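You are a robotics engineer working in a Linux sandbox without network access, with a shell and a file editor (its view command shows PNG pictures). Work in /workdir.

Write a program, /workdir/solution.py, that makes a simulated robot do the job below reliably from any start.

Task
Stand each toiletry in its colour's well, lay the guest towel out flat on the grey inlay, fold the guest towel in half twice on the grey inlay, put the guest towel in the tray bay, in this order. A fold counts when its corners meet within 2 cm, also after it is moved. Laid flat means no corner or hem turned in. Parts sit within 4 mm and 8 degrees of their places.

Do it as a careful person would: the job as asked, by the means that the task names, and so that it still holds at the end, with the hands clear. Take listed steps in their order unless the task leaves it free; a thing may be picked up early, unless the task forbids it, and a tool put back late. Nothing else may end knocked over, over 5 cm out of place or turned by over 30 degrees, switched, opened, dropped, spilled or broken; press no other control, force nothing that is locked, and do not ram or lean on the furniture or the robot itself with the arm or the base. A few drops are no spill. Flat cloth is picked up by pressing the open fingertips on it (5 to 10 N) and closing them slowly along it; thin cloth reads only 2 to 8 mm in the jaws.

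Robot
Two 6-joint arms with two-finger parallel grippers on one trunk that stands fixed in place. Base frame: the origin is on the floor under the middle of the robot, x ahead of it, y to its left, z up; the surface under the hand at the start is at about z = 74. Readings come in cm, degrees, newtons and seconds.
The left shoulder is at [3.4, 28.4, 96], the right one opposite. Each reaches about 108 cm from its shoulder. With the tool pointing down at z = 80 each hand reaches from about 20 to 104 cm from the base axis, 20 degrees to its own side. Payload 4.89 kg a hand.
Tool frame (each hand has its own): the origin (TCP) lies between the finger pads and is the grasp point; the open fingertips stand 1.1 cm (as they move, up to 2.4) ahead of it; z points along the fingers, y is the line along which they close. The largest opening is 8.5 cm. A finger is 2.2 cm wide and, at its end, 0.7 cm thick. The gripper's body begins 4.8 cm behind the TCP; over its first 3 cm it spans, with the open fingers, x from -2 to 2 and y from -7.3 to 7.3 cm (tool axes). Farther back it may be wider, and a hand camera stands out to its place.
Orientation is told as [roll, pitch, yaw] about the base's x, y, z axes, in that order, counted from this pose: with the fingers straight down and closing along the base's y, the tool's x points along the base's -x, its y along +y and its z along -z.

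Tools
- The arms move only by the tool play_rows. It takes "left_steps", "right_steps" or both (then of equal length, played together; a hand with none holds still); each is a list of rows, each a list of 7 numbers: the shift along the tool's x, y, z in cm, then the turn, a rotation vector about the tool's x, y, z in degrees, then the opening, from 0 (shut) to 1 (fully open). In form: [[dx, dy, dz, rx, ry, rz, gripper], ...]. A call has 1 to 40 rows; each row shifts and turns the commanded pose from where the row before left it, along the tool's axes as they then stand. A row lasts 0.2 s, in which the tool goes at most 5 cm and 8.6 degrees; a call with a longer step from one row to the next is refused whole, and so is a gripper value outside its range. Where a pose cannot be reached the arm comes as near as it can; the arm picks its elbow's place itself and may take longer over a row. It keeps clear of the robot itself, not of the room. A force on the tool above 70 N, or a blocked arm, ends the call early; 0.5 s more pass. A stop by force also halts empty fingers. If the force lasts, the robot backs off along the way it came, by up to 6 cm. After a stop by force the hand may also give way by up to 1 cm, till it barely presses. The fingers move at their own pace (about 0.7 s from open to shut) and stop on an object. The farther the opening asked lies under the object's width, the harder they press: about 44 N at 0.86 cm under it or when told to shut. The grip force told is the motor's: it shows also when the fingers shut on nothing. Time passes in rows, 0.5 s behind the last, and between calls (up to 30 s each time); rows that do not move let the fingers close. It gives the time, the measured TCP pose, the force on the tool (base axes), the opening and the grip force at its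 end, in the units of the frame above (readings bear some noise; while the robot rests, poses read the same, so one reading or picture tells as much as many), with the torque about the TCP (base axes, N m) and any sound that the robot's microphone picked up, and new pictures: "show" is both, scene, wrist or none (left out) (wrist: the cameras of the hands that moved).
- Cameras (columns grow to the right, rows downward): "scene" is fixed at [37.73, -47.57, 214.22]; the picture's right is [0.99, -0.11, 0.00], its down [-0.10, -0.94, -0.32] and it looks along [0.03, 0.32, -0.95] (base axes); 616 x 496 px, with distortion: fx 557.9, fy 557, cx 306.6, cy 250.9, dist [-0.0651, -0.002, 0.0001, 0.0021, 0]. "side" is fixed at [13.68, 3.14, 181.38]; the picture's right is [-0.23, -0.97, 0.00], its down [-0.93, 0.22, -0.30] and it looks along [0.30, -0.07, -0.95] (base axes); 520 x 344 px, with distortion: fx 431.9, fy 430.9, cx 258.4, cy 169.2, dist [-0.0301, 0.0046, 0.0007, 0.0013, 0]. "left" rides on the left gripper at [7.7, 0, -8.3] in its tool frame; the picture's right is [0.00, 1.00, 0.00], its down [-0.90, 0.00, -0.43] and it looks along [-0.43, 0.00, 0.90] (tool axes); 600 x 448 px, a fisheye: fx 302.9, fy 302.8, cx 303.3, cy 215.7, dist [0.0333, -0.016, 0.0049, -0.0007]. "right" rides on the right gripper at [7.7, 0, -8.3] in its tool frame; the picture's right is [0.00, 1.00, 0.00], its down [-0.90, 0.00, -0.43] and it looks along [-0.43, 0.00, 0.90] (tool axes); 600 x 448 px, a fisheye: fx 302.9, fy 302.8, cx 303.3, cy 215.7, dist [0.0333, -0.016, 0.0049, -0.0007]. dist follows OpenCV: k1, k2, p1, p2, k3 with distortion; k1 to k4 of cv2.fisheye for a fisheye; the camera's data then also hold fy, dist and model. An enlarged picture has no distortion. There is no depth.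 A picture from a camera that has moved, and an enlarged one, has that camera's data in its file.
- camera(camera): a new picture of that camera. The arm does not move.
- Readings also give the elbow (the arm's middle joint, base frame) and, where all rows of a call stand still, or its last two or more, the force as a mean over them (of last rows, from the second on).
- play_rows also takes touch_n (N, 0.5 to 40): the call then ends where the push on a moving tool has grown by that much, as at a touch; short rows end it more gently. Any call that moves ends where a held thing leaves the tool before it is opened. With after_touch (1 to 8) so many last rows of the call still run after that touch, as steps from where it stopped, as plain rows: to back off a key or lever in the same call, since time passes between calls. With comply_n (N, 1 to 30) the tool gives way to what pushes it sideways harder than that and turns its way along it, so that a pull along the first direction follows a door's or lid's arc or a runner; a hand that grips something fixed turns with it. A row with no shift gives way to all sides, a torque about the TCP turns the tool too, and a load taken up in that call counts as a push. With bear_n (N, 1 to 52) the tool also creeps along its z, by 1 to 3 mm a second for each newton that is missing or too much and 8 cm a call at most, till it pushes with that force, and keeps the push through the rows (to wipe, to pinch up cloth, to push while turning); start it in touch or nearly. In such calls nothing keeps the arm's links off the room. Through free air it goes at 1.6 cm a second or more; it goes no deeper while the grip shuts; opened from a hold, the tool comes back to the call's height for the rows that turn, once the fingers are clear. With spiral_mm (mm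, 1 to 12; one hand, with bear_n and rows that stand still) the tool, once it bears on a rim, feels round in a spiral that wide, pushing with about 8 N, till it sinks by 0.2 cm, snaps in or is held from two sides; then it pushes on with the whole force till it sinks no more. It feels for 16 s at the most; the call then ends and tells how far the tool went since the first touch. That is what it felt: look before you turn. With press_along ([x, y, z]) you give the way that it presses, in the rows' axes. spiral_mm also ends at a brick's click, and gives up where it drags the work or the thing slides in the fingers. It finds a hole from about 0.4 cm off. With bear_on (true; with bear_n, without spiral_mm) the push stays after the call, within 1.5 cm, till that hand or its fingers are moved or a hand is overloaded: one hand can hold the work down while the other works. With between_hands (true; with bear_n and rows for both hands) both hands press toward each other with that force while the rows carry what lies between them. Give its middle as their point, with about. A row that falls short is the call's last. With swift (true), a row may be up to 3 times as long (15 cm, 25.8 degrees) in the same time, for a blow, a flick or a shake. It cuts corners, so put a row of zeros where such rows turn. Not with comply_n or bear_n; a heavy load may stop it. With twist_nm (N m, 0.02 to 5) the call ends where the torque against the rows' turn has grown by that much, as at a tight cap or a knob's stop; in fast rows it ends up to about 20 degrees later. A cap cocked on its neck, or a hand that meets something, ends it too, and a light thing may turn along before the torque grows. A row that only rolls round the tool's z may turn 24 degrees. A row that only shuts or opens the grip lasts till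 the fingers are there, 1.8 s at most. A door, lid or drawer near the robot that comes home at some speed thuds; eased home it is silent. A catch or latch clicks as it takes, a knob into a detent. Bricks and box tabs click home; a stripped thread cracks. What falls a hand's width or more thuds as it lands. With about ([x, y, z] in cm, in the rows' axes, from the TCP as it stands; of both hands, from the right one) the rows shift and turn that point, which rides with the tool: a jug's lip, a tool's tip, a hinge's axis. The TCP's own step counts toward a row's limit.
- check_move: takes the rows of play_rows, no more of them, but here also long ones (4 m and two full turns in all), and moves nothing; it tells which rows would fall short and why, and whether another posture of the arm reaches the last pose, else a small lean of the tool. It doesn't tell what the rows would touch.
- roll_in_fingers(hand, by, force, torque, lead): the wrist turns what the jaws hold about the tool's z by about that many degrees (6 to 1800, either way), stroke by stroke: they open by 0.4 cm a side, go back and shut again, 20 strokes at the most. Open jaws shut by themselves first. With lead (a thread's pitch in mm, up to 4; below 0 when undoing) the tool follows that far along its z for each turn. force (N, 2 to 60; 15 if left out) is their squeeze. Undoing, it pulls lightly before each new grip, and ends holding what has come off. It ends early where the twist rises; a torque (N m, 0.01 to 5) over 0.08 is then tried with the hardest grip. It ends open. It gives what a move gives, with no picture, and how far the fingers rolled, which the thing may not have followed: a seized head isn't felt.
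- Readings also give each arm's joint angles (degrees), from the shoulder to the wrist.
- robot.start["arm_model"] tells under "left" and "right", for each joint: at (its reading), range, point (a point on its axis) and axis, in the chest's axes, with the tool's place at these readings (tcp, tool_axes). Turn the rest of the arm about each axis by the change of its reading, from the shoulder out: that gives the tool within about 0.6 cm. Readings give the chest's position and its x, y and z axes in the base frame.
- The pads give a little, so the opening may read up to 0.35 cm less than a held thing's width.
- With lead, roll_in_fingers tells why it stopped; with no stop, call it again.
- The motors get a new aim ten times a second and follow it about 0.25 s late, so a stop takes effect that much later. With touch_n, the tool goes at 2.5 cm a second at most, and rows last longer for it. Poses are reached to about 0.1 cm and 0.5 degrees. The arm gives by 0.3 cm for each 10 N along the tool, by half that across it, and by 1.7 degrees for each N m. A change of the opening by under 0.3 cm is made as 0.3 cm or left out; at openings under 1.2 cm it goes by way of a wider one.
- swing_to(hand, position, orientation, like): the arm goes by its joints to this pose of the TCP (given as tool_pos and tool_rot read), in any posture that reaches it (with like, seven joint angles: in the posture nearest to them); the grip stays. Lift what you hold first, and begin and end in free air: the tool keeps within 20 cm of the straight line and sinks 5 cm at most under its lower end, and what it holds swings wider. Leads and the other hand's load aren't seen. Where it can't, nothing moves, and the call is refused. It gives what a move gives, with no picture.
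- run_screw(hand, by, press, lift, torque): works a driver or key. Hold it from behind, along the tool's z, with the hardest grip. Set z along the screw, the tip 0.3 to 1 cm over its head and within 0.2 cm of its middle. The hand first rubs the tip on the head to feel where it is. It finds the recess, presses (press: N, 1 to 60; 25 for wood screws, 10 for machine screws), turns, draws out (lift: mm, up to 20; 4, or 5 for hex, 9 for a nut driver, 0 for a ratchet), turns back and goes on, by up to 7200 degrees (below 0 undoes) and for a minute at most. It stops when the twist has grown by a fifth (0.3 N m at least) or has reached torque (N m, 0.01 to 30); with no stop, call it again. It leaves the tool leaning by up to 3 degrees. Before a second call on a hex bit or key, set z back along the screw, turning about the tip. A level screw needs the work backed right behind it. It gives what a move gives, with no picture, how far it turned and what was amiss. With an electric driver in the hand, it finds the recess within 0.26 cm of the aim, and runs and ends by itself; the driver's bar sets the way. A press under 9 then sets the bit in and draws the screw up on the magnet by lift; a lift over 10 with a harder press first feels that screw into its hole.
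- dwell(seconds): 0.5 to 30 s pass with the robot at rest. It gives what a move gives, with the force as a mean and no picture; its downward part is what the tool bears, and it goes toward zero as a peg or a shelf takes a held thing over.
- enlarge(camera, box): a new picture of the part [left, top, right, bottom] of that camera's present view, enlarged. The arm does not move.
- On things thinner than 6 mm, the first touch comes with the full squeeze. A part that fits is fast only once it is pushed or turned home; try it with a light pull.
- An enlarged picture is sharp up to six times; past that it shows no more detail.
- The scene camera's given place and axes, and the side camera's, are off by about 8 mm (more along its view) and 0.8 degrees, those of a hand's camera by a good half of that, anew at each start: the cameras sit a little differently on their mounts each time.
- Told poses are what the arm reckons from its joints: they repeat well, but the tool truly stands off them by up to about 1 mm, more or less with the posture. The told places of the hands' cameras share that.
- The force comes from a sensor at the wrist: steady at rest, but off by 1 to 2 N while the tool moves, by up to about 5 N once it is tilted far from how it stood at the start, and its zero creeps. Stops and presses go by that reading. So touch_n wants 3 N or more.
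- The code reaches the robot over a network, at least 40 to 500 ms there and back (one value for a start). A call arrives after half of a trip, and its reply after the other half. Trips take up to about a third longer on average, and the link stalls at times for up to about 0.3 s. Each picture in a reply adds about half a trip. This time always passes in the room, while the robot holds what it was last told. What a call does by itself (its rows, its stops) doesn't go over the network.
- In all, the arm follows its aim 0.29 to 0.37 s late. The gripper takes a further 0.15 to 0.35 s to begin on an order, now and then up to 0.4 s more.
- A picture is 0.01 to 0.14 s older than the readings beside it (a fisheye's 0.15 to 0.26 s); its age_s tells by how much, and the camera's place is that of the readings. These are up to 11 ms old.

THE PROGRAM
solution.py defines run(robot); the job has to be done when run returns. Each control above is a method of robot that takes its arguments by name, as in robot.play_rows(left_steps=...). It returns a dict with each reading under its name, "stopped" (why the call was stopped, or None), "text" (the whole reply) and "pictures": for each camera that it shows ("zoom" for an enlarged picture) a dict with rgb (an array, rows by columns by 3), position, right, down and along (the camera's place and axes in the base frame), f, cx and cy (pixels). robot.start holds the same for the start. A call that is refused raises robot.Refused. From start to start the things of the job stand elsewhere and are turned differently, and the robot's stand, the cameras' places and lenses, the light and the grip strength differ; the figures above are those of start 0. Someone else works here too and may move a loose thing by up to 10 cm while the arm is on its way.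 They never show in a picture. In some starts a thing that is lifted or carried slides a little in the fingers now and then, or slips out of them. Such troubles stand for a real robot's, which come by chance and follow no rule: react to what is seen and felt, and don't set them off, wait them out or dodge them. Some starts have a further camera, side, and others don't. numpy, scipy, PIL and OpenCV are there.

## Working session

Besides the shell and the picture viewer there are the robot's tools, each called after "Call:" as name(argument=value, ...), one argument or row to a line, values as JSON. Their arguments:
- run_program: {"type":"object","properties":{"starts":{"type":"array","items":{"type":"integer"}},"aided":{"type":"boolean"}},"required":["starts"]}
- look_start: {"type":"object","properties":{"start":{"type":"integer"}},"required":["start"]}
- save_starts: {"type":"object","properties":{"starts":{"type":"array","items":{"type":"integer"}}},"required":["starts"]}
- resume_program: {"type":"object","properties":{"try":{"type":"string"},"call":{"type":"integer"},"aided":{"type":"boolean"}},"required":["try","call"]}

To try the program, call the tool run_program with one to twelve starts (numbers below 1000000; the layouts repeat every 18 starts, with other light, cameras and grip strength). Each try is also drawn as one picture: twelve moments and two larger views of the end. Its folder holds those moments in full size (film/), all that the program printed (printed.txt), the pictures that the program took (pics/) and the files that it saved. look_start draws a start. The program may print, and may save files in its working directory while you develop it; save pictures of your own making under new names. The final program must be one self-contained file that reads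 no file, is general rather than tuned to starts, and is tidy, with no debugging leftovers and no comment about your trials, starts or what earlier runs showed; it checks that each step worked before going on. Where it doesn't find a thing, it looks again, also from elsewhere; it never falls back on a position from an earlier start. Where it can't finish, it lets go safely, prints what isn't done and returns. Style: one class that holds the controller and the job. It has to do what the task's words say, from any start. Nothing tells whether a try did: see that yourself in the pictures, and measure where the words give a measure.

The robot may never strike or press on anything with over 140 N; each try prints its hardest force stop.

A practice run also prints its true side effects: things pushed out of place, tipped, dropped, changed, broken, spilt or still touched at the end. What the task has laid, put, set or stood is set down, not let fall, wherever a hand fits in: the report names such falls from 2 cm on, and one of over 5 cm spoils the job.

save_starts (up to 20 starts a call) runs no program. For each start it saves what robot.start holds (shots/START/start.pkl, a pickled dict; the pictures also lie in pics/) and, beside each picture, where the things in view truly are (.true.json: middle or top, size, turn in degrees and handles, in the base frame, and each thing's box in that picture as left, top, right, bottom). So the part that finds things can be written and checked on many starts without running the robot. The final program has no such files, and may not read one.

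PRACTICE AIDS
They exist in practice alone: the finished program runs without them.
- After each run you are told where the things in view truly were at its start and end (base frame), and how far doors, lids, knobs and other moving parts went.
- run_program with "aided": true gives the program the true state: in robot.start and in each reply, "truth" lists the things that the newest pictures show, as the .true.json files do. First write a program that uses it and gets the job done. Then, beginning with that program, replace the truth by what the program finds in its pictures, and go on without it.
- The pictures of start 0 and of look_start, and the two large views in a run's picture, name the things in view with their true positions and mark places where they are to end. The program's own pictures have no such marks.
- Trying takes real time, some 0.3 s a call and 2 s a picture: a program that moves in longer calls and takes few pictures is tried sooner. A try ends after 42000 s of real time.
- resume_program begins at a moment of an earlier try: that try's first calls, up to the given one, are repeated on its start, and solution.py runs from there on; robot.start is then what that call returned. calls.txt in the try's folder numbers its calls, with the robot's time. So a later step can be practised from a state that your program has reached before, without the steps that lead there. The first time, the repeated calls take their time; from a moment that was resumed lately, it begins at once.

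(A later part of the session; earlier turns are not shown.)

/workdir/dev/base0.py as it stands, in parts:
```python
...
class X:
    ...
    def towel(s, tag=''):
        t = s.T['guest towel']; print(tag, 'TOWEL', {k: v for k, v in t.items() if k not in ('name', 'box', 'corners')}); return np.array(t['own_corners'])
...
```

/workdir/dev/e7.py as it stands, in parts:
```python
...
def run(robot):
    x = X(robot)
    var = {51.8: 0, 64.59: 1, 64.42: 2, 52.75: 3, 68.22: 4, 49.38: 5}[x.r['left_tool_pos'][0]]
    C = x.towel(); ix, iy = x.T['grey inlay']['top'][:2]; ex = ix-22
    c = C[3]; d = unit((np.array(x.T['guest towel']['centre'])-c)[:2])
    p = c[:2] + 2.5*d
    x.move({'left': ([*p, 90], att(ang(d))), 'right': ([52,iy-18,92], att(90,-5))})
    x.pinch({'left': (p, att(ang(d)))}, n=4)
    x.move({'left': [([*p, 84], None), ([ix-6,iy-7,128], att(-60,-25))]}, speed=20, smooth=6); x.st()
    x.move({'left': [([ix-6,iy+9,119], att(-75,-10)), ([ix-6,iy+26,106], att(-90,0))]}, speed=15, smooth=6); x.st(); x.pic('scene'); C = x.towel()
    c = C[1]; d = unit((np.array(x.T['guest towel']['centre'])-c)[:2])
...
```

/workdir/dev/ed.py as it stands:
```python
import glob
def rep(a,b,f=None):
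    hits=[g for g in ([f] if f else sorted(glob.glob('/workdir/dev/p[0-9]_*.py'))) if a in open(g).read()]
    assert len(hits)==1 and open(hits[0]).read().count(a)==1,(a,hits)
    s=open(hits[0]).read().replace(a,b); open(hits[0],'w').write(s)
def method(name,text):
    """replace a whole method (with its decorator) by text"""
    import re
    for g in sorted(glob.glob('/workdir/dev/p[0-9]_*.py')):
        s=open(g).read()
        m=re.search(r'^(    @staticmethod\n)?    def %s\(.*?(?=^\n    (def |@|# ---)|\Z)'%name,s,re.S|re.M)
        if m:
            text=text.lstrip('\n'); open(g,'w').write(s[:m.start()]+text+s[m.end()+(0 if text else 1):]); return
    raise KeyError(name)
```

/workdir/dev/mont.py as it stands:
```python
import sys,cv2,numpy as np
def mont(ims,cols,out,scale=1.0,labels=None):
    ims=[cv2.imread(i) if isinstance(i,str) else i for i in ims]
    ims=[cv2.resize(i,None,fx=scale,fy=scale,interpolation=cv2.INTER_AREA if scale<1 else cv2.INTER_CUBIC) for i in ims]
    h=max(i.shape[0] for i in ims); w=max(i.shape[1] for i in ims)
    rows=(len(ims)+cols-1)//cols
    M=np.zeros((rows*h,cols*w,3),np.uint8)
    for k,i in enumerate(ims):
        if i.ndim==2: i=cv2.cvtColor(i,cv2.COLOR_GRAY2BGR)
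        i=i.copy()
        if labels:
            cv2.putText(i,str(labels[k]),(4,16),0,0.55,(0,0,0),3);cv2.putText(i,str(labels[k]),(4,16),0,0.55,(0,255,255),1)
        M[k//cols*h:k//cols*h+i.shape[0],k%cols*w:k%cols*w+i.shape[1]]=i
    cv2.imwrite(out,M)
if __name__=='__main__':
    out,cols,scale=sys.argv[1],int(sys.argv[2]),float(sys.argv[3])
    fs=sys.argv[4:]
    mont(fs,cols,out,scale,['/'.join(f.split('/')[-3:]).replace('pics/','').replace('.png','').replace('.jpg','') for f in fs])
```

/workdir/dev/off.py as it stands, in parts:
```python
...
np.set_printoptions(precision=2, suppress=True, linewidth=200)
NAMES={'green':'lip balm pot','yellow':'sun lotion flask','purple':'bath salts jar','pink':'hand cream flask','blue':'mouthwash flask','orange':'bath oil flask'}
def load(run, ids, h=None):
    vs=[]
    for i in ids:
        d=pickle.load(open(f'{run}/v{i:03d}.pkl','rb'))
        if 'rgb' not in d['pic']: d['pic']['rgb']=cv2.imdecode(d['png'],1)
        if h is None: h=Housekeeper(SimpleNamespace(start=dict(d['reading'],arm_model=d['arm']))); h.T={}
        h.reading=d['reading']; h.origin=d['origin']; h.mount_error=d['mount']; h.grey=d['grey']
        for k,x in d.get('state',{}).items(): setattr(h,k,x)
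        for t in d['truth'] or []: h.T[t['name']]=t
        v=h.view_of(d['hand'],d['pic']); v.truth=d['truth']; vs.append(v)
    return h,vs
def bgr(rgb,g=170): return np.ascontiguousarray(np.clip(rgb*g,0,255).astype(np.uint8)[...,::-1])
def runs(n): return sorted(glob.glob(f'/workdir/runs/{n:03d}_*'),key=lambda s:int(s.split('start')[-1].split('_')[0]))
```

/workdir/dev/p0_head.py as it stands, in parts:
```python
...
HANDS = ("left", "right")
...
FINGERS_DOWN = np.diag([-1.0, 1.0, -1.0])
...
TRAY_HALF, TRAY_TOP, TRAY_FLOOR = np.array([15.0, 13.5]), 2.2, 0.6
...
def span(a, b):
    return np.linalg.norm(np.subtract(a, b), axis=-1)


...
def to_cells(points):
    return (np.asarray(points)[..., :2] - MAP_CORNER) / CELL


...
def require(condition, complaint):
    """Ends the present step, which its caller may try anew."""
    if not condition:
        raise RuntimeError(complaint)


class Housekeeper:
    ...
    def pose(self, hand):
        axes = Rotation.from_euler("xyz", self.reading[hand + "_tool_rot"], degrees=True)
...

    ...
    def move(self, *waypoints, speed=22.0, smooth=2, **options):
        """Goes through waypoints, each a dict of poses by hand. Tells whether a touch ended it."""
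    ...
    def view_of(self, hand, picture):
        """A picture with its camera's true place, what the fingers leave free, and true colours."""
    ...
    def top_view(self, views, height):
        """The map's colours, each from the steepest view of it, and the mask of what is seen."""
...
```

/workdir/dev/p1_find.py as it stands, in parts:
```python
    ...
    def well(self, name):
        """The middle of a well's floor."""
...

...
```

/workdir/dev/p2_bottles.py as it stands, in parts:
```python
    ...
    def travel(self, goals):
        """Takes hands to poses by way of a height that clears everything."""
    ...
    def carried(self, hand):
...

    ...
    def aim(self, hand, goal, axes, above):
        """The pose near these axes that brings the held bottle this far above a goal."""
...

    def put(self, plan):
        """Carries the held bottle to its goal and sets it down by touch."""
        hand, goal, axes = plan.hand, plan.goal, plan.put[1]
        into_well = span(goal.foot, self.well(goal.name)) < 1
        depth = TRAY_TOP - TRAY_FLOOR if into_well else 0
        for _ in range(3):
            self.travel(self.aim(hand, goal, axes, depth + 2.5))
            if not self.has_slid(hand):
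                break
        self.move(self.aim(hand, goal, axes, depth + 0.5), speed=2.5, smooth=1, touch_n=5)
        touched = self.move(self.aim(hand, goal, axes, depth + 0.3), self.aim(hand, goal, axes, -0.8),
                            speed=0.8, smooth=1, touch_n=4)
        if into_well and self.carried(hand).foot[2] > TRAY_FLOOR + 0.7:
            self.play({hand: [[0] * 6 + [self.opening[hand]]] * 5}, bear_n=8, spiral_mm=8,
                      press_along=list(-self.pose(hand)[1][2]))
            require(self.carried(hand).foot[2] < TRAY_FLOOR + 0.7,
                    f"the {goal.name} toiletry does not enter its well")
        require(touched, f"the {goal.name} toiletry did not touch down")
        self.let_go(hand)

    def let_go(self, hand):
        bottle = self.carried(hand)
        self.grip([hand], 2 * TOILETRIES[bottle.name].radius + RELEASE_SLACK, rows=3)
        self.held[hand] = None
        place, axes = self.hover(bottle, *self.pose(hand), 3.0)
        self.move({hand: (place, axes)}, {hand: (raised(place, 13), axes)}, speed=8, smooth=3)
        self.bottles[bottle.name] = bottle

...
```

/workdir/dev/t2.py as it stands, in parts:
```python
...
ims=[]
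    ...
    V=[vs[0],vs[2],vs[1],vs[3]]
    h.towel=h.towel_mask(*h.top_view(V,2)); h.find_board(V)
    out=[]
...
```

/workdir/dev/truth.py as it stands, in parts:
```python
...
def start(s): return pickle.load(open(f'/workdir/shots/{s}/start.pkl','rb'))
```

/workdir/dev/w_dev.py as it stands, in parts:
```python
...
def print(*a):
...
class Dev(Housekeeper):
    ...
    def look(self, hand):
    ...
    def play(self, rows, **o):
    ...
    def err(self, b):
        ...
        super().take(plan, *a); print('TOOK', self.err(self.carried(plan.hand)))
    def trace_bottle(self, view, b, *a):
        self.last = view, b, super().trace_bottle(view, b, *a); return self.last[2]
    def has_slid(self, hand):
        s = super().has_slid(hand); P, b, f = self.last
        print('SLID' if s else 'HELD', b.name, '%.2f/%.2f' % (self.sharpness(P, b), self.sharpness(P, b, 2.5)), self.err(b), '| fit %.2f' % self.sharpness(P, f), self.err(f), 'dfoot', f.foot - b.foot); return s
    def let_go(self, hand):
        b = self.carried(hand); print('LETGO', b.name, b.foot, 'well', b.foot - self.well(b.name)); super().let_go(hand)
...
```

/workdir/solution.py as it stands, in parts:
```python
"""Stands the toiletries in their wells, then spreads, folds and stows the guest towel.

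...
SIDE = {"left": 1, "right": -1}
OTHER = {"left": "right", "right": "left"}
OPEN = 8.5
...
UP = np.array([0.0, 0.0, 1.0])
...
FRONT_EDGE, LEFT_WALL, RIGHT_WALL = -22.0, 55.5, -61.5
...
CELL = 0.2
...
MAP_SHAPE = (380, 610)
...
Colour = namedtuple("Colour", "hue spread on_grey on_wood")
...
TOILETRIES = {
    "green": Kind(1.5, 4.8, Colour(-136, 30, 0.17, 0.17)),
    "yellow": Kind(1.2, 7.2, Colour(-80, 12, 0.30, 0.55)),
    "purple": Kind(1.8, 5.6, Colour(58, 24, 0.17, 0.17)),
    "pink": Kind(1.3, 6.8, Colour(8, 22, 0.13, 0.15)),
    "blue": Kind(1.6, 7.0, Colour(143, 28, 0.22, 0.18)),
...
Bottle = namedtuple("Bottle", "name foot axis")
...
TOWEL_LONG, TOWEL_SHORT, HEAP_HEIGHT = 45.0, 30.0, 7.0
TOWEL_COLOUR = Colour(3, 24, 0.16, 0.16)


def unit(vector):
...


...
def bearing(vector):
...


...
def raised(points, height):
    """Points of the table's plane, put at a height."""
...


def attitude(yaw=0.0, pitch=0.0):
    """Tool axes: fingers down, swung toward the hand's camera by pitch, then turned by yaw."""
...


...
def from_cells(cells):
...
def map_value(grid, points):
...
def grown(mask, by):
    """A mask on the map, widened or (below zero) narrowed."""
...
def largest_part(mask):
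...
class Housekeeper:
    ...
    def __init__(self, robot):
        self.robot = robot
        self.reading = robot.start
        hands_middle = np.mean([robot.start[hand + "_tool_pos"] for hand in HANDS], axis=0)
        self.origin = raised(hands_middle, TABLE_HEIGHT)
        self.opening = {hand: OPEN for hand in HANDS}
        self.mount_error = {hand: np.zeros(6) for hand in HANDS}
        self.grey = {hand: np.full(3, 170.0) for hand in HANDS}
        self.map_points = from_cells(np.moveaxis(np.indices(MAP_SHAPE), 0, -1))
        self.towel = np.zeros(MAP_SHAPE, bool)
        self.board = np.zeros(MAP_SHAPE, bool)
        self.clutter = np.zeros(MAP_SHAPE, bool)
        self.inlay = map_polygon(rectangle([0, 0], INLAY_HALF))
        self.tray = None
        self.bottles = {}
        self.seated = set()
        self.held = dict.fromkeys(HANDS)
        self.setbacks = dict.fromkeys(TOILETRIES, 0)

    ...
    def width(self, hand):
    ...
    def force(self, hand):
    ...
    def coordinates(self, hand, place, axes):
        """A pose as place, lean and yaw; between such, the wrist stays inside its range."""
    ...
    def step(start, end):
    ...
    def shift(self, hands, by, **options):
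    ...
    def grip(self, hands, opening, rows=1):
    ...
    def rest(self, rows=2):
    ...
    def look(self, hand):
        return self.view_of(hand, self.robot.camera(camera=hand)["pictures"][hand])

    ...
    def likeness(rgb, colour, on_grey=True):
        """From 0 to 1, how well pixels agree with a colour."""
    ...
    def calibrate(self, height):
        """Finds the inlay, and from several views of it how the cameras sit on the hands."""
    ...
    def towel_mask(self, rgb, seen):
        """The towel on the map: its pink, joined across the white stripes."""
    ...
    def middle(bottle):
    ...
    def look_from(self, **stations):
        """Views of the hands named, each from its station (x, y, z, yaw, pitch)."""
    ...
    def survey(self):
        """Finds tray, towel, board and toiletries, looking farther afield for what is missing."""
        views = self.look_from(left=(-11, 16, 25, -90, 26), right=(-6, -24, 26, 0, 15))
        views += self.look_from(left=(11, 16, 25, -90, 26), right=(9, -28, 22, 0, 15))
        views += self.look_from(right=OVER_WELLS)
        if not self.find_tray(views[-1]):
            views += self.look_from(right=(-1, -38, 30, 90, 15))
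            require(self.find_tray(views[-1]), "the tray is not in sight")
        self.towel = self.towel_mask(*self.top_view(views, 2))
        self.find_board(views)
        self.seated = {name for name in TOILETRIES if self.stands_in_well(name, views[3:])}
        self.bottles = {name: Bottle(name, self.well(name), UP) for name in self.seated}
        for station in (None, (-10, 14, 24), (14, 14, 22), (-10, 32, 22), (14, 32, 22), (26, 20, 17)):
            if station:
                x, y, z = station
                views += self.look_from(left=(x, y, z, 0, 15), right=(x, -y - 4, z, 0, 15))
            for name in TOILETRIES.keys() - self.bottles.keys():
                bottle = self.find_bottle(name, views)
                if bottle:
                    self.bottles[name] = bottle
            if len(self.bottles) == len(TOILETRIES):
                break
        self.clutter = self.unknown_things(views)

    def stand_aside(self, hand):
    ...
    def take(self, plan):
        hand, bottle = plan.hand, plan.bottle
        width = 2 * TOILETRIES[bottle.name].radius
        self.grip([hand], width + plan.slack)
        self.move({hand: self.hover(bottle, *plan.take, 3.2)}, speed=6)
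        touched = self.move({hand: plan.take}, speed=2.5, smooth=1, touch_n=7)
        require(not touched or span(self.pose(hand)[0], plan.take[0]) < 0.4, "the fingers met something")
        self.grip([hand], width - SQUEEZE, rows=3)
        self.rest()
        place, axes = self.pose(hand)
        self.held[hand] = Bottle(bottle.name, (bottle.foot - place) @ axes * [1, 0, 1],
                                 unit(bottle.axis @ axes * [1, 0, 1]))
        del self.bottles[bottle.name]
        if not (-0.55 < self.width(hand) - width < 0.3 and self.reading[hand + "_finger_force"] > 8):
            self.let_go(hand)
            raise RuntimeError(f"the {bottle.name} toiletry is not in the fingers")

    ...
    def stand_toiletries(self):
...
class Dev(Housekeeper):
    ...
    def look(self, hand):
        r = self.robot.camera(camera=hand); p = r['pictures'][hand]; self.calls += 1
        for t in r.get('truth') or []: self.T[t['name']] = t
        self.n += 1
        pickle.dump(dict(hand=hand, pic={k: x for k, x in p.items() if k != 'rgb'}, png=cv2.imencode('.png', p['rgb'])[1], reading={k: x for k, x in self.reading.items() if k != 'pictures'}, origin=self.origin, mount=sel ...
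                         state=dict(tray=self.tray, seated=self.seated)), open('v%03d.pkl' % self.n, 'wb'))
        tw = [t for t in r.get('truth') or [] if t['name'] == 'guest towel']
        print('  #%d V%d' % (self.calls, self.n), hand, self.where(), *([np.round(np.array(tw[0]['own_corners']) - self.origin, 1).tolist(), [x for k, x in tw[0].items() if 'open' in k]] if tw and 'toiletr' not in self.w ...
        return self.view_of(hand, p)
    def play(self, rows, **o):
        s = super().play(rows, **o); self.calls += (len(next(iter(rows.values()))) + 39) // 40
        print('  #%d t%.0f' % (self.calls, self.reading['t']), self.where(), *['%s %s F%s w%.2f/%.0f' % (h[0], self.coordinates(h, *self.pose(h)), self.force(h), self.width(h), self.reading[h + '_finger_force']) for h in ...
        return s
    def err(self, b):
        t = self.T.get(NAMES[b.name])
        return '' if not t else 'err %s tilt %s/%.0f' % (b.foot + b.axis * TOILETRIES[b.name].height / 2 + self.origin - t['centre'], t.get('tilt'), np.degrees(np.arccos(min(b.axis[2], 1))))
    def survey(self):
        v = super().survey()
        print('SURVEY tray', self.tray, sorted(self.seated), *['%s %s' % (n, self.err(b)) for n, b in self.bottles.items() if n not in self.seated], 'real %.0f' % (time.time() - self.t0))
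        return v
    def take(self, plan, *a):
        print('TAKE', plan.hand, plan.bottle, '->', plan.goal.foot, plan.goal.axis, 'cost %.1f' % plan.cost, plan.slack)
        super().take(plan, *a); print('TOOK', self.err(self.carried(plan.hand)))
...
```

View /workdir/view/a.jpg

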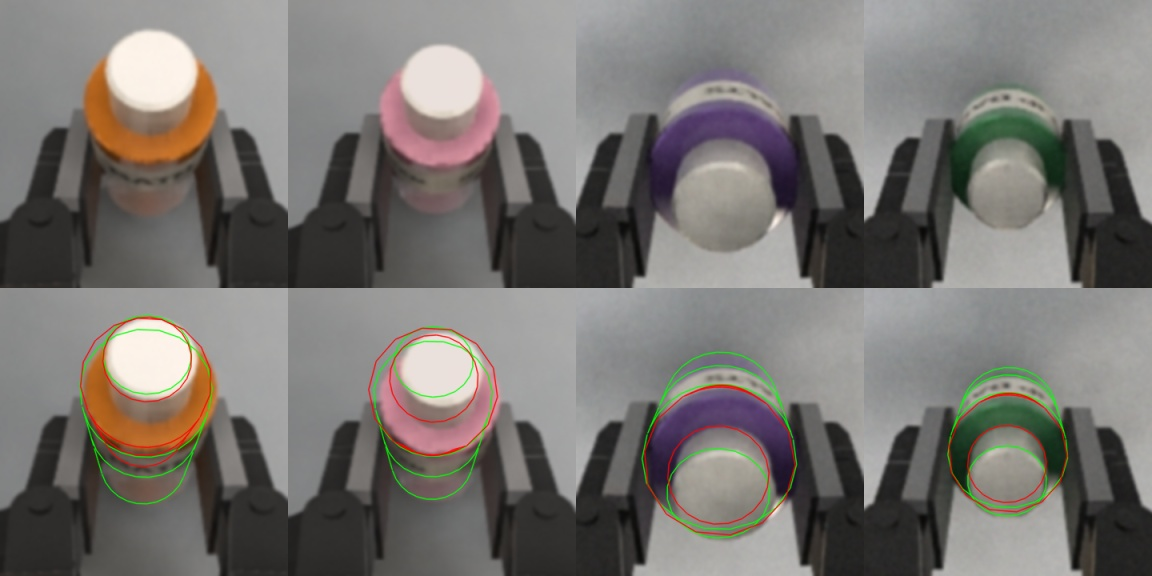

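```bash
cd /workdir/dev && cat > /tmp/e1.py <<'EOF'
import sys; sys.path.insert(0,'/workdir/dev')
from ed import *
method('has_slid','''
    def glimpse(self, hand):
        """Where in the tool frame the held bottle's foot is seen."""
        place, axes = self.pose(hand)
        return (self.trace_bottle(self.look(hand), self.carried(hand), axes.T[::2]).foot - place) @ axes
''')
method('put','''
    def put(self, plan):
        """Carries the held bottle to its goal and sets it down by touch."""
        hand, goal, axes = plan.hand, plan.goal, plan.put[1]
        if span(goal.foot, self.well(goal.name)) < 1:
            self.sink_into_well(hand, goal, axes)
        else:
            self.travel(self.aim(hand, goal, axes, 2.5))
            touched = self.move(self.aim(hand, goal, axes, -1.5), speed=1.3, smooth=1, touch_n=4)
            require(touched, f"the {goal.name} toiletry did not touch down")
        self.let_go(hand)

    def sink_into_well(self, hand, goal, axes):
        depth, before = TRAY_TOP - TRAY_FLOOR, self.glimpse(hand)
        self.travel(self.aim(hand, goal, axes, depth + 2.5))
        slide = self.glimpse(hand) - before
        if span(slide, 0) > 0.25:
            self.held[hand] = self.held[hand]._replace(foot=self.held[hand].foot + slide)
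        self.move(self.aim(hand, goal, axes, depth + 0.6), speed=2.5, smooth=1, touch_n=5)
        self.move(self.aim(hand, goal, axes, depth + 0.4), self.aim(hand, goal, axes, -1.2),
                  speed=0.8, smooth=1, touch_n=4)
        if self.carried(hand).foot[2] > TRAY_FLOOR + 0.7:
            self.play({hand: [[0] * 6 + [self.opening[hand]]] * 5}, bear_n=8, spiral_mm=8,
                      press_along=list(-self.pose(hand)[1][2]))
            require(self.carried(hand).foot[2] < TRAY_FLOOR + 0.7,
                    f"the {goal.name} toiletry does not enter its well")
''')
s=open('/workdir/dev/w_dev.py').read()
a=s.index("    def trace_bottle(self"); b=s.index("    def let_go")
s=s[:a]+'''    def glimpse(self, hand):
        g = super().glimpse(hand); print('GLIMPSE', g - self.held[hand].foot, self.err(self.carried(hand))); return g
'''+s[b:]
open('/workdir/dev/w_dev.py','w').write(s)
EOF
python3 /tmp/e1.py; cd ../runs; grep -B14 -A12 "purple toiletry is not" 013_start14/log.txt | cut -c1-200 | grep -v "look_from\|grip"; grep -A12 "left the tool;" 013_start5/log.txt | grep SURVEY | cut -c1-330
```

```text
  #132 t284 stand_toiletries>advance_a_toiletry>take>rest l [  1.85  35.83   5.33   7.43 -12.92  29.9 ] F[-1.   0.   0.2] w3.55/44 r [ -1.05 -47.93  20.09 -24.1    0.13  89.7 ] F[-0.1  0.3  0.4] w8.52
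TOOK err [-0.04  0.14 -0.  ] tilt 0/0
  #133 t289 stand_toiletries>advance_a_toiletry>put>travel l [ -4.32 -13.78   6.93 -10.63 -10.3  -45.13] F[-2.1  0.4  0.4] w3.55/43 
  #134 V42 left and_toiletries>advance_a_toiletry>put>has_slid
HELD purple 0.55/0.63 err [ 0.04 -0.03 -0.  ] tilt 0/0 | fit 0.60 err [ 0.19 -0.18 -0.11] tilt 0/1 dfoot [ 0.19 -0.2  -0.11]
  #135 t292 stand_toiletries>advance_a_toiletry>put l [ -4.21 -13.77   4.91 -10.63 -10.3  -45.13] F[-2.4  0.1  0.4] w3.55/43 
  #136 t294 stand_toiletries>advance_a_toiletry>put l [ -4.12 -13.82   4.41 -10.42 -10.93 -44.76] F[-1.8  0.1  0.9] w3.55/43 stopped in row 7 (left hand): the force on the tool changed by as much as w
LETGO purple [ -3.88 -14.02  -0.02] well [-0.5  34.95 -0.62]
  #138 t298 stand_toiletries>advance_a_toiletry>put>let_go l [ -4.27 -13.86  13.03 -10.42 -10.93 -44.76] F[-1.9  0.5  0.3] w4.85/0 
  #139 t302 advance_a_toiletry>close_in>stand_aside>travel l [-3.88 33.04 26.06  0.1   0.1  -0.3 ] F[-0.8  0.5  0.7] w4.85/0 
  #140 t306 _toiletries>advance_a_toiletry>close_in>travel r [ -4.32 -14.07   9.58   3.71 -14.23  14.99] F[0.3 0.7 0.6] w8.52/0 
  #141 V43 right stand_toiletries>advance_a_toiletry>close_in
advance_a_toiletry: the purple toiletry is not where it was
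FAILED advance_a_toiletry
SURVEY tray [ -0.98 -40.46   0.24] ['blue', 'orange', 'pink'] green err [ 0.12  0.14 -0.  ] tilt 0/0 yellow err [ 0.18  0.08 -0.  ] tilt 0/0 purple err [0.05 0.19 0.  ] tilt 0/0 real 340
  #150 t330 advance_a_toiletry>close_in>stand_aside>travel l [-4.   32.96 26.09  0.4  -0.   -0.  ] F[-0.6  0.2  0.4] w8.52/0 
  #151 t334 _toiletries>advance_a_toiletry>close_in>travel r [  3.34  -8.38   9.51   3.65 -14.86  15.25] F[0.5 0.  0.6] w8.52/0 
SURVEY tray [ -0.98 -40.44  -0.23] [] orange err [-0.08  0.03 -0.  ] tilt 90/90 yellow err [ 0.09 -0.13  0.  ] tilt 90/90 green err [ 0.2  -0.12 -0.  ] tilt 0/0 purple err [ 0.2  -0.25  0.05] tilt 0/0 blue err [ 0.14 -0.14 -0.  ] tilt 0/0 pink err [ 0.2  -0.07 -0.  ] tilt 90/90 real 139
SURVEY tray [ -1.   -40.45  -0.2 ] ['orange'] yellow err [ 0.11 -0.11  0.  ] tilt 90/90 green err [ 0.19 -0.08 -0.  ] tilt 0/0 purple err [ 0.21 -0.19  0.04] tilt 0/0 blue err [ 0.11 -0.12 -0.  ] tilt 0/0 pink err [ 0.24 -0.04 -0.  ] tilt 90/90 real 264
SURVEY tray [ -0.98 -40.44  -0.19] ['blue', 'orange'] yellow err [ 0.11 -0.12  0.  ] tilt 90/90 green err [ 0.16 -0.12 -0.  ] tilt 0/0 purple err [ 0.21 -0.22  0.05] tilt 0/0 pink err [ 0.03  0.13 -0.  ] tilt 90/90 real 408
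```

```bash
cd /workdir/dev
ls ../runs | tr '\n' ' '; ls ../runs/009_start0 | head -30
```

```text
002_start0 003_start7 004_start7 005_start7 006_start16 006_start2 007_start15 007_start16 007_start2 007_start6 008_start15 008_start16 008_start2 008_start6 008_start7 008_start8 010_start1 010_start10 010_start11 010_start13 010_start15 010_start17 010_start3 010_start4 010_start5 010_start6 010_start8 010_start9 011_start11 011_start13 011_start15 011_start3 011_start5 012_start5 013_start12 013_start14 013_start5 ls: cannot access '../runs/009_start0': No such file or directory
```

```bash
cd /workdir/dev && ls ../runs/008_start15 | tr '\n' ' '; grep -h "TOWEL" ../runs/008_start15/log.txt | cut -c1-400 | head -4; cat > t8.py <<'EOF'
from off import *
h,_=load('/workdir/runs/013_start12',[1]); ims=[]
for r in runs(8):
    fs=sorted(glob.glob(r+'/p*.pkl')); vs=[]; h.mount_error={k:np.zeros(6) for k in HANDS}
    for f in fs:
        d=pickle.load(open(f,'rb'))
        for t in d['truth']: h.T[t['name']]=t
    h.origin=np.array(h.T['grey inlay']['top'])
    for f in fs[2:4]:
        d=pickle.load(open(f,'rb')); hand=d['cam']; p,R=d['pose'][hand]
        h.reading=dict(h.reading); h.reading[hand+'_tool_pos']=p; h.reading[hand+'_tool_rot']=Rotation.from_matrix(R@FINGERS_DOWN).as_euler('xyz',degrees=True); h.reading[hand+'_grip_width']=8.5
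        vs.append(h.view_of(hand,d['pic']))
    rgb,seen=h.top_view(vs,.6); ims.append(bgr(rgb[30:270,170:470]))
mont(ims,3,'/workdir/view/a.jpg',1.5)
EOF
python3 t8.py
```

```text
calls.txt film film.png log.txt p001_scene_.pkl p002_scene_.pkl p003_right_.pkl p004_left_.pkl p005_right_.pkl p006_left_.pkl p007_right_.pkl p008_left_.pkl p009_right_.pkl p010_left_.pkl p011_right_.pkl p012_left_.pkl pics printed.txt solution.py  TOWEL {'centre': [58.0, 0.7, 76.3], 'top_z': 81.1, 'own_corners': [[53.9, 0.1, 74.3], [67.1, -6.5, 74.3], [66.8, 4.1, 74.3], [42.0, 0.6, 74.3]], 'lies_open': 0.27}
 TOWEL {'centre': [57.1, 10.7, 83.1], 'top_z': 104.8, 'own_corners': [[56.3, 16.8, 81.4], [61.4, -3.9, 74.3], [56.1, 10.7, 74.3], [54.6, 22.2, 102.3]], 'lies_open': 0.24}
 TOWEL {'centre': [69.2, -11.3, 75.0], 'top_z': 78.3, 'own_corners': [[54.5, -1.8, 74.3], [65.2, -30.7, 75.9], [59.2, -24.1, 74.3], [77.7, 13.6, 74.9]], 'lies_open': 0.47}
 TOWEL {'centre': [37.5, 15.3, 2.0], 'top_z': 6.4, 'own_corners': [[25.4, 4.6, 0.3], [48.1, 19.5, 0.5], [43.5, 5.4, 0.6], [37.2, 30.4, 0.3]], 'lies_open': 0.3}
```

View /workdir/view/a.jpg

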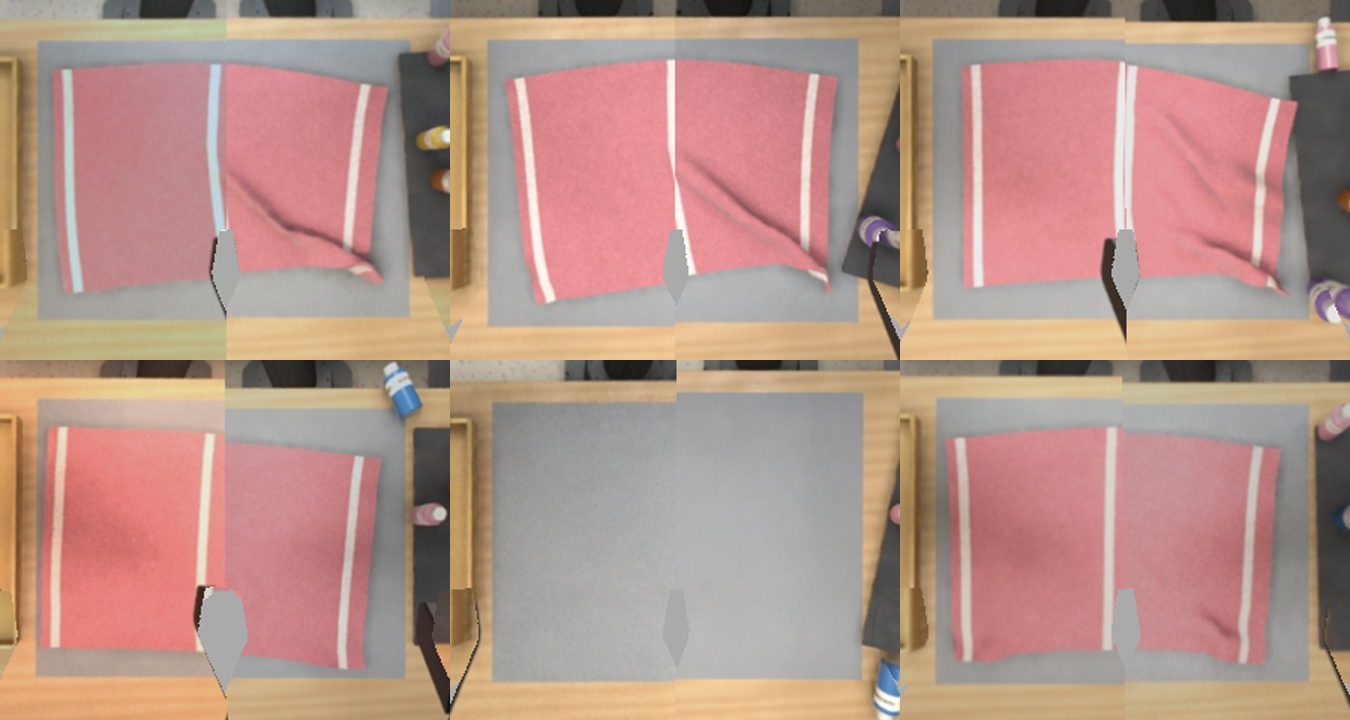

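```bash
cd /workdir/dev && cat > p3_towel.py <<'EOF'

    # ---------------------------------------------------------------- seeing the towel

    def see_towel(self, views, height=0.5):
        """Maps the towel: its pink, joined across the white stripes."""
        rgb, seen = self.top_view(views, height)
        pink = grown(grown((self.likeness(rgb, TOWEL_COLOUR) > 0.5) & seen, -0.25), 0.25)
        self.towel = ndimage.binary_fill_holes(largest_part(grown(grown(pink, 1.5), -1.5)))
        self.stripes = self.towel & ~pink & seen & (rgb.min(axis=-1) > 0.7)

    def outline(self):
        """The towel's outline, anticlockwise, with a point for each cell's length."""
        require(self.towel.sum() * CELL ** 2 > 30, "the towel is not in sight")
        cells = cv2.findContours(np.uint8(self.towel), cv2.RETR_EXTERNAL, cv2.CHAIN_APPROX_NONE)[0][0]
        points = ndimage.gaussian_filter1d(from_cells(cells[:, 0, ::-1]), 1, axis=0, mode="wrap")
        along = np.cumsum(span(points, np.roll(points, 1, axis=0)))
        return np.transpose([np.interp(np.arange(0, along[-1], CELL), along, values, period=along[-1])
                             for values in points.T])

    def towel_corners(self):
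        """The outline's corners. A true corner that lies flat has a flaw below 1."""
        outline, corners = self.outline(), []
        back, ahead = (np.roll(outline, cells, axis=0) - outline for cells in (20, -20))
        angles = (bearing(back.T) - bearing(ahead.T)) % 360
        for index in np.flatnonzero((angles == ndimage.minimum_filter1d(angles, 41, mode="wrap"))
                                    & (angles < 135)):
            peak = outline[index]
            hems = [outline.take(index + way * np.arange(8, 36), axis=0, mode="wrap") for way in (1, -1)]
            right, left = (unit(hem[14:].mean(axis=0) - hem[:14].mean(axis=0)) for hem in hems)
            angle = (bearing(left) - bearing(right)) % 360
            reach = np.linalg.lstsq(np.c_[right, -left], np.mean(hems[1] - hems[0], axis=0), rcond=None)[0]
            tip = hems[0].mean(axis=0) + reach[0] * right
            band = np.mgrid[1:3.8:CELL, 4.5:8:CELL].reshape(2, -1).T
            striped = [map_value(self.stripes, peak + band @ axes).mean()
                       for axes in ([left, right], [right, left])]
            flaw = max(span(tip, peak) / 0.9, abs(angle - 90) / 18)
            corners.append(Corner(tip if flaw < 1 else peak, unit(back[index] + ahead[index]), flaw,
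                                  striped[0] - striped[1]))
        require(corners, "the towel shows no corner")
        return corners

    def inspect_towel(self, height=0.5):
        self.see_towel(self.look_from(left=(0, 13, 31, -90, 2), right=(0, -13, 31, 90, 2)), height)
        return self.towel_corners()

    # ---------------------------------------------------------------- handling cloth

    def pinch(self, grasps, opening=4.0, press=7):
        """Pinches up cloth. A grasp is a place, a yaw, and 1 or -1 for a finger that stays there."""
        self.opening.update(dict.fromkeys(grasps, opening))
        goals, rows = {}, {}
        for hand, (place, yaw, staying) in grasps.items():
            axes = attitude(yaw)
            goals[hand] = (raised(place, 4.2) - staying * opening / 2 * axes[:, 1], axes)
            rows[hand] = [[0] * 6 + [opening]] * 8 + [
                [0, staying * opening / 10, 0, 0, 0, 0, width] for width in np.linspace(opening, 0, 6)[1:]]
            rows[hand] += [[0] * 7] * 2
        self.travel(goals)
        self.opening.update(dict.fromkeys(grasps, 0))
        self.play(rows, bear_n=press)
        self.check_hold(grasps)

    def check_hold(self, hands=HANDS):
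        for hand in hands:
            require(self.width(hand) > 0.14, f"the {hand} hand holds no cloth")

    def pinch_corners(self, inset=2.5, **corners):
        self.pinch({hand: (corner.tip + inset * corner.inward, bearing(corner.inward), 0)
                    for hand, corner in corners.items()}, 4.5)

    def release(self, hands=HANDS):
        self.grip(hands, 4.0, rows=3)
        self.shift(hands, 7 * UP, speed=10, smooth=3)

    @staticmethod
    def abreast(x, z, spacing, yaw):
        """Poses of both hands, alike on either side of the inlay's middle."""
        return {hand: (np.array([x, side * spacing / 2, z]), attitude(-side * yaw))
                for hand, side in SIDE.items()}

    def tension(self):
        self.rest()
        way = unit(self.pose("left")[0] - self.pose("right")[0])
        return (self.force("right") - self.force("left")) @ way / 2

    def stretch(self, z, spacing, most, yaw):
        """Holds the towel up and parts the hands till it is taut. Returns their spacing."""
        self.move(self.abreast(-8, z, spacing, yaw), smooth=5)
        slack, pull = self.tension(), 0
        while spacing < most and pull < 3:
            spacing += 2.0 if pull < 0.6 else 0.7
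            self.move(self.abreast(-8, z, spacing, yaw), speed=5, smooth=1)
            pull = self.tension() - slack
        self.check_hold()
        return spacing

    def drag_over_edge(self, z, spacing, yaw, *waypoints):
        """Hangs the towel in front of the table and draws it up over the edge, which trails it flat."""
        self.move(self.abreast(FRONT_EDGE - 5, z, spacing, yaw),
                  self.abreast(FRONT_EDGE - 5, z - 18, spacing, yaw), smooth=5)
        self.move(*waypoints, speed=15, smooth=3)
        self.check_hold()

    # ---------------------------------------------------------------- spreading the towel

    def trail_out(self, hand, corner):
        """Hangs the towel from a corner and trails it sideways. Returns the end that trails."""
        side = SIDE[hand]
        self.stand_aside(OTHER[hand])
        self.pinch_corners(**{hand: corner})
        place, axes = self.pose(hand)
        self.move({hand: (raised(place, 10), axes)},
                  {hand: ([-6, -7 * side, 54], attitude(-60 * side, -25))}, speed=20, smooth=6)
        self.move({hand: ([-6, 9 * side, 45], attitude(-75 * side, -10))},
                  {hand: ([-6, 26 * side, 32], attitude(-90 * side))}, speed=15, smooth=6)
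        self.check_hold([hand])
        self.see_towel(self.look_from(**{OTHER[hand]: (-6, -side, 20, 90 * side, 5)}))
        outline = self.outline()
        end = outline[side * outline[:, 1] < (side * outline[:, 1]).min() + 0.8].mean(axis=0)
        near = self.map_points[self.towel & (span(self.map_points, end) < 8)]
        return Corner(end, unit(near.mean(axis=0) - end), 1, 0)

    def unfold(self, corners):
        """From any heap to a hold on both corners of a long hem, by way of the diagonal."""
        corner = min(corners, key=lambda corner: corner.flaw - 4 * abs(corner.short_hem_right))
        hand = "left" if corner.short_hem_right > -0.1 else "right"
        side = SIDE[hand]
        self.pinch_corners(1.8, **{OTHER[hand]: self.trail_out(hand, corner)})
        spacing = self.stretch(32, 36, 46, 90)
        self.drag_over_edge(32, spacing, 90, self.abreast(3, 10, spacing, 90), self.abreast(12, 5, spacing, 90))
        self.release([hand])
        self.see_towel(self.look_from(**{hand: (-3, 10 * side, 20, 0, 10)}))
        flap = min(self.towel_corners(), key=lambda corner: span(corner.tip, (-13, 11 * side)))
        self.pinch_corners(**{hand: flap})

    def lay_out(self):
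        """Lays the towel, held by the corners of a long hem, on the inlay."""
        spacing = self.stretch(37, 32, 46, 100)
        self.drag_over_edge(37, spacing, 100, self.abreast(0, 8, spacing, 135),
                            self.abreast(12.5, 3.3, spacing, 135))
        self.release()
EOF
cat > /tmp/e1.py <<'EOF'
import sys; sys.path.insert(0,'/workdir/dev')
from ed import *
method('towel_mask','')
rep("self.towel = self.towel_mask(*self.top_view(views, 2))","self.see_towel(views, 2)")
rep('''TOWEL_COLOUR = Colour(3, 24, 0.16, 0.16)
''','''TOWEL_COLOUR = Colour(3, 24, 0.16, 0.16)
Corner = namedtuple("Corner", "tip inward flaw short_hem_right")
''')
rep('''        self.board = np.zeros(MAP_SHAPE, bool)
''','''        self.stripes = np.zeros(MAP_SHAPE, bool)
        self.board = np.zeros(MAP_SHAPE, bool)
''')
EOF
python3 /tmp/e1.py; sed -i 's/h.towel=h.towel_mask(\*h.top_view(V,2))/h.see_towel(V,2)/' t2.py
cat > w_dev.py <<'EOF'


import pickle, time, traceback, builtins, base64
np.set_printoptions(precision=2, suppress=True, linewidth=250)
def print(*a):
    with open('log.txt', 'a') as f: builtins.print(*a, file=f)
def f1(x, n=1): return ','.join(('%.*f' % (n, v)) for v in np.ravel(x))
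NAMES={'green':'lip balm pot','yellow':'sun lotion flask','purple':'bath salts jar','pink':'hand cream flask','blue':'mouthwash flask','orange':'bath oil flask'}
class Dev(Housekeeper):
    n = 0; T = {}; calls = 0; t0 = time.time(); fails = 0
    def where(self):
        return '>'.join([f.name for f in traceback.extract_stack()[:-2] if hasattr(Housekeeper, f.name) and f.name not in ('attempt', 'move', 'play') and f.lineno < Dev.where.__code__.co_firstlineno][-3:])
    def look(self, hand):
        r = self.robot.camera(camera=hand); p = r['pictures'][hand]; self.calls += 1
        for t in r.get('truth') or []: self.T[t['name']] = t
        self.n += 1
        pickle.dump(dict(hand=hand, pic={k: x for k, x in p.items() if k != 'rgb'}, png=cv2.imencode('.png', p['rgb'])[1], reading={k: x for k, x in self.reading.items() if k != 'pictures'}, origin=self.origin, mount=self.mount_error, grey=self.grey, truth=r.get('truth'), arm=self.robot.start['arm_model'], where=self.where(),
                         state=dict(tray=self.tray, seated=self.seated), board=np.packbits(self.board)), open('v%03d.pkl' % self.n, 'wb'))
        tw = [t for t in r.get('truth') or [] if t['name'] == 'guest towel']
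        print('  #%d V%d' % (self.calls, self.n), hand, self.where())
        if tw and len(self.seated) == 6: self.true_towel(tw[0])
        return self.view_of(hand, p)
    def true_towel(self, t, tag=''):
        C = np.array(t['own_corners']) - self.origin; s = 'TRUE %s %s top %.1f open %s' % (tag, ' | '.join(f1(c) for c in C), t['top_z'] - 74, t['lies_open'])
        if s != getattr(self, 'lasts', ''): print(s, {k: x for k, x in t.items() if k not in ('name', 'centre', 'top_z', 'own_corners', 'lies_open', 'corners', 'box')} or '')
        self.lasts = s; return C
    def scene(self, tag=''):
        r = self.robot.camera(camera='scene'); self.calls += 1; self.n += 1
        cv2.imwrite('s%03d.png' % self.n, r['pictures']['scene']['rgb'][..., ::-1]); print('  #%d S%d' % (self.calls, self.n), tag)
        tw = [t for t in r.get('truth') or [] if t['name'] == 'guest towel']
        if tw: return self.true_towel(tw[0], tag)
    def play(self, rows, **o):
        s = super().play(rows, **o); self.calls += (len(next(iter(rows.values()))) + 39) // 40
        print('  #%d t%.0f' % (self.calls, self.reading['t']), self.where(), *['%s %s/%s F%s w%.2f/%.0f' % (h[0].upper(), f1(self.pose(h)[0]), f1(self.coordinates(h, *self.pose(h))[3:], 0), f1(self.force(h), 0), self.width(h), self.reading[h + '_finger_force']) for h in rows], (s or '')[:90], *[l for l in self.reading['text'].splitlines() if 'sound' in l or 'spiral' in l or 'felt' in l or 'heard' in l])
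        return s
    def err(self, b):
        t = self.T.get(NAMES[b.name])
        return '' if not t else 'err %s tilt %s/%.0f' % (f1(b.foot + b.axis * TOILETRIES[b.name].height / 2 + self.origin - t['centre'], 2), t.get('tilt'), np.degrees(np.arccos(min(b.axis[2], 1))))
    def survey(self):
        super().survey()
        print('SURVEY tray', self.tray, sorted(self.seated), *['%s %s' % (n, self.err(b)) for n, b in self.bottles.items() if n not in self.seated], 'real %.0f' % (time.time() - self.t0))
    def take(self, plan, *a):
        print('TAKE', plan.hand, plan.bottle, '->', plan.goal.foot, plan.goal.axis, 'cost %.1f' % plan.cost, plan.slack)
        super().take(plan, *a); print('TOOK', self.err(self.carried(plan.hand)))
    def glimpse(self, hand):
        g = super().glimpse(hand); print('GLIMPSE', g - self.held[hand].foot, self.err(self.carried(hand))); return g
    def let_go(self, hand):
        b = self.carried(hand); print('LETGO', b.name, b.foot, 'well', b.foot - self.well(b.name)); super().let_go(hand)
    def towel_corners(self):
        c = super().towel_corners(); print('SEEN area %.0f' % (self.towel.sum() * CELL ** 2), ' | '.join('%s %.0f f%.1f s%.1f' % (f1(k.tip), bearing(k.inward), k.flaw, k.short_hem_right) for k in c)); return c
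    def tension(self):
        t = super().tension(); print('TENSION %.1f at %.1f' % (t, span(self.pose('left')[0], self.pose('right')[0]))); return t
    def attempt(self, step, *a):
        ok = super().attempt(step, *a)
        if not ok: self.fails += 1; print('FAILED', step.__name__)
        return ok
def run(robot):
    h = Dev(robot); ok = None
    if STATE and robot.start['t'] > 1:
        d = pickle.loads(base64.b64decode(STATE)); robot.start['arm_model'] = d['arm']
        if 'left_tool_pos' not in robot.start: raise SystemExit('resume at a move')
        h.origin, h.mount_error, h.grey, h.tray = d['origin'], d['mount'], d['grey'], d['state']['tray']
        if 'board' in d: h.board = np.unpackbits(d['board'])[:h.board.size].reshape(MAP_SHAPE) > 0
        h.seated = set(TOILETRIES); h.bottles = {n: Bottle(n, h.well(n), UP) for n in h.seated}; h.calls = d['call']
        h.opening = {k: 0 if h.reading[k + '_finger_force'] > 5 else min(h.width(k), OPEN) for k in HANDS}
    try: ok = main(h)
    except Exception: print(traceback.format_exc()); builtins.print(traceback.format_exc()[-200:])
    builtins.print(ok, 'fails', h.fails, 'real %.0f' % (time.time() - h.t0))
EOF
cat > mk.sh <<'EOF'
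#!/bin/bash
# mk.sh X [RUN CALL]: RUN = folder whose calibration is embedded for resume_program
cd /workdir; cat dev/p[0-9]_*.py dev/w_dev.py dev/w_$1.py > solution.py
python3 - "$2" "$3" <<'PY' >> solution.py
import sys,pickle,glob,base64
if sys.argv[1]:
    d=pickle.load(open(sorted(glob.glob('/workdir/runs/%s/v*.pkl'%sys.argv[1]))[-1],'rb'))
    d={k:d[k] for k in ('origin','mount','grey','state','arm','board') if k in d}; d['call']=int(sys.argv[2])
    print('STATE =',base64.b64encode(pickle.dumps(d)))
else: print('STATE = None')
PY
python3 -c "import solution"; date
EOF
cat > w_u.py <<'EOF'
def main(h):
    if h.tray is None:
        h.calibrate(30); h.stand_toiletries()
    h.unfold(h.inspect_towel()); h.lay_out(); h.inspect_towel()
EOF
cat > t8.py <<'EOF'
from off import *
for r in runs(13):
    n=len(glob.glob(r+'/v*.pkl')); h,vs=load(r,range(n-6,n-2)); h.see_towel(vs)
    print(h.towel_corners(), np.array(h.T['guest towel']['own_corners'][3])-h.origin)
EOF
python3 t8.py; tail -4 ../runs/013_start12/calls.txt | cut -c1-150; ./mk.sh u 013_start12 244
```

```text
[Corner(tip=array([-9.73,  2.81]), inward=array([0.96, 0.28]), flaw=np.float64(1.050550253662558), short_hem_right=np.float64(0.04365079365079365)), Corner(tip=array([ 1.81, -5.53]), inward=array([0.29, 0.96]), flaw=np.float64(1.490176653220527), short_hem_right=np.float64(0.0357142857142857)), Corner(tip=array([14.77, -5.21]), inward=array([-0.62,  0.79]), flaw=np.float64(1.2726306606881561), short_hem_right=np.float64(0.0873015873015873)), Corner(tip=array([16.49,  7.9 ]), inward=array([-0.89, -0.45]), flaw=np.float64(0.9578729477547654), short_hem_right=np.float64(-0.3492063492063492)), Corner(tip=array([-3.36, 10.86]), inward=array([ 0.22, -0.97]), flaw=np.float64(3.0080077045328437), short_hem_right=np.float64(0.003968253968253968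))] [-9.91  3.04  0.3 ]
[Corner(tip=array([-19.12,   1.  ]), inward=array([0.99, 0.16]), flaw=np.float64(1.6049885597595774), short_hem_right=np.float64(0.07142857142857142)), Corner(tip=array([-7.69, -8.3 ]), inward=array([0.3 , 0.95]), flaw=np.float64(1.1533583495373192), short_hem_right=np.float64(-0.15873015873015872)), Corner(tip=array([ 4.43, -8.18]), inward=array([-0.61,  0.8 ]), flaw=np.float64(1.661283824636344), short_hem_right=np.float64(0.01190476190476189)), Corner(tip=array([ 7.62, -1.65]), inward=array([-1.  ,  0.02]), flaw=np.float64(4.027271069992486), short_hem_right=np.float64(0.023809523809523808)), Corner(tip=array([7.74, 4.62]), inward=array([-0.92, -0.4 ]), flaw=np.float64(2.4578936492131254), short_hem_right=np.float64(-0.11904761904761904)), Corner(tip=array([-11.79,   8.74]), inward=array([ 0.14, -0.99]), flaw=np.float64(3.277528827271023), short_hem_right=np.float64(0.0))] [-19.34   0.93   0.3 ]
[Corner(tip=array([-14.13,   9.41]), inward=array([0.93, 0.36]), flaw=np.float64(1.3134837485670017), short_hem_right=np.float64(-0.007936507936507936)), Corner(tip=array([-2.26,  1.09]), inward=array([0.21, 0.98]), flaw=np.float64(1.3460451103117677), short_hem_right=np.float64(-0.027777777777777776)), Corner(tip=array([11.61,  3.72]), inward=array([-0.81,  0.58]), flaw=np.float64(1.0020628244930507), short_hem_right=np.float64(-0.20238095238095238)), Corner(tip=array([12.14, 16.36]), inward=array([-0.87, -0.49]), flaw=np.float64(1.3347263555438866), short_hem_right=np.float64(-0.35714285714285715)), Corner(tip=array([-8.27, 17.81]), inward=array([ 0.31, -0.95]), flaw=np.float64(2.6980931098238887), short_hem_right=np.float64(0.011904761904761904))] [-14.36   9.54   0.3 ]
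243 552.5 s camera
244 561.0 s play_rows
245 561.2 s camera
246 561.8 s camera
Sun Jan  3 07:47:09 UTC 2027
```

```bash
cd /workdir/dev && cat > tv.py <<'EOF'
"""top views: tv.py cols scale RUN:ids[:h] ..."""
from off import *
def tv(run,ids,height=.5,box=(-27,27,-32,32),draw=True):
    h,vs=load(run,ids); h.see_towel(vs,height); rgb,seen=h.top_view(vs,height); im=bgr(rgb*seen[...,None])
    a,b=np.int32(to_cells([[box[0],box[2]],[box[1],box[3]]])); im=cv2.resize(im[a[0]:b[0],a[1]:b[1]],None,fx=2,fy=2)
    px=lambda p:tuple(np.int32((to_cells(p)-a)*2+1)[::-1].tolist())
    if draw:
      try:
        for c in h.towel_corners(): cv2.line(im,px(c.tip),px(c.tip+2.5*c.inward),(0,160,0) if c.flaw<1 else (255,0,0),2)
        for p in h.outline()[::3]: im[px(p)[1]%im.shape[0],px(p)[0]%im.shape[1]]=0
      except RuntimeError: pass
    t=[t for t in vs[-1].truth or [] if t['name']=='guest towel']
    if t:
        for c in t[0]['own_corners']: cv2.circle(im,px(c-h.origin),4,(0,0,0),1)
    return im
if __name__=='__main__':
    ims=[];lab=[]
    for a in sys.argv[3:]:
        p=a.split(':'); ims.append(tv(glob.glob('/workdir/runs/'+p[0].replace('_','_start')+('' if '_' in p[0] else '_*'))[0],[int(i) for i in p[1].split(',')],*map(float,p[2:3]),*([tuple(map(float,p[3].split(',')))] if len(p)>3 else []))); lab.append(':'.join(p[:2]))
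    mont(ims,int(sys.argv[1]),'/workdir/view/a.jpg',float(sys.argv[2]),lab)
EOF
for s in 5 12 14; do ls ../runs/013_start$s/v*.pkl | wc -l; done; python3 tv.py 3 .6 013_5:9,10,11,12 013_12:9,10,11,12 013_14:9,10,11,12
```

```text
112
71
75
```

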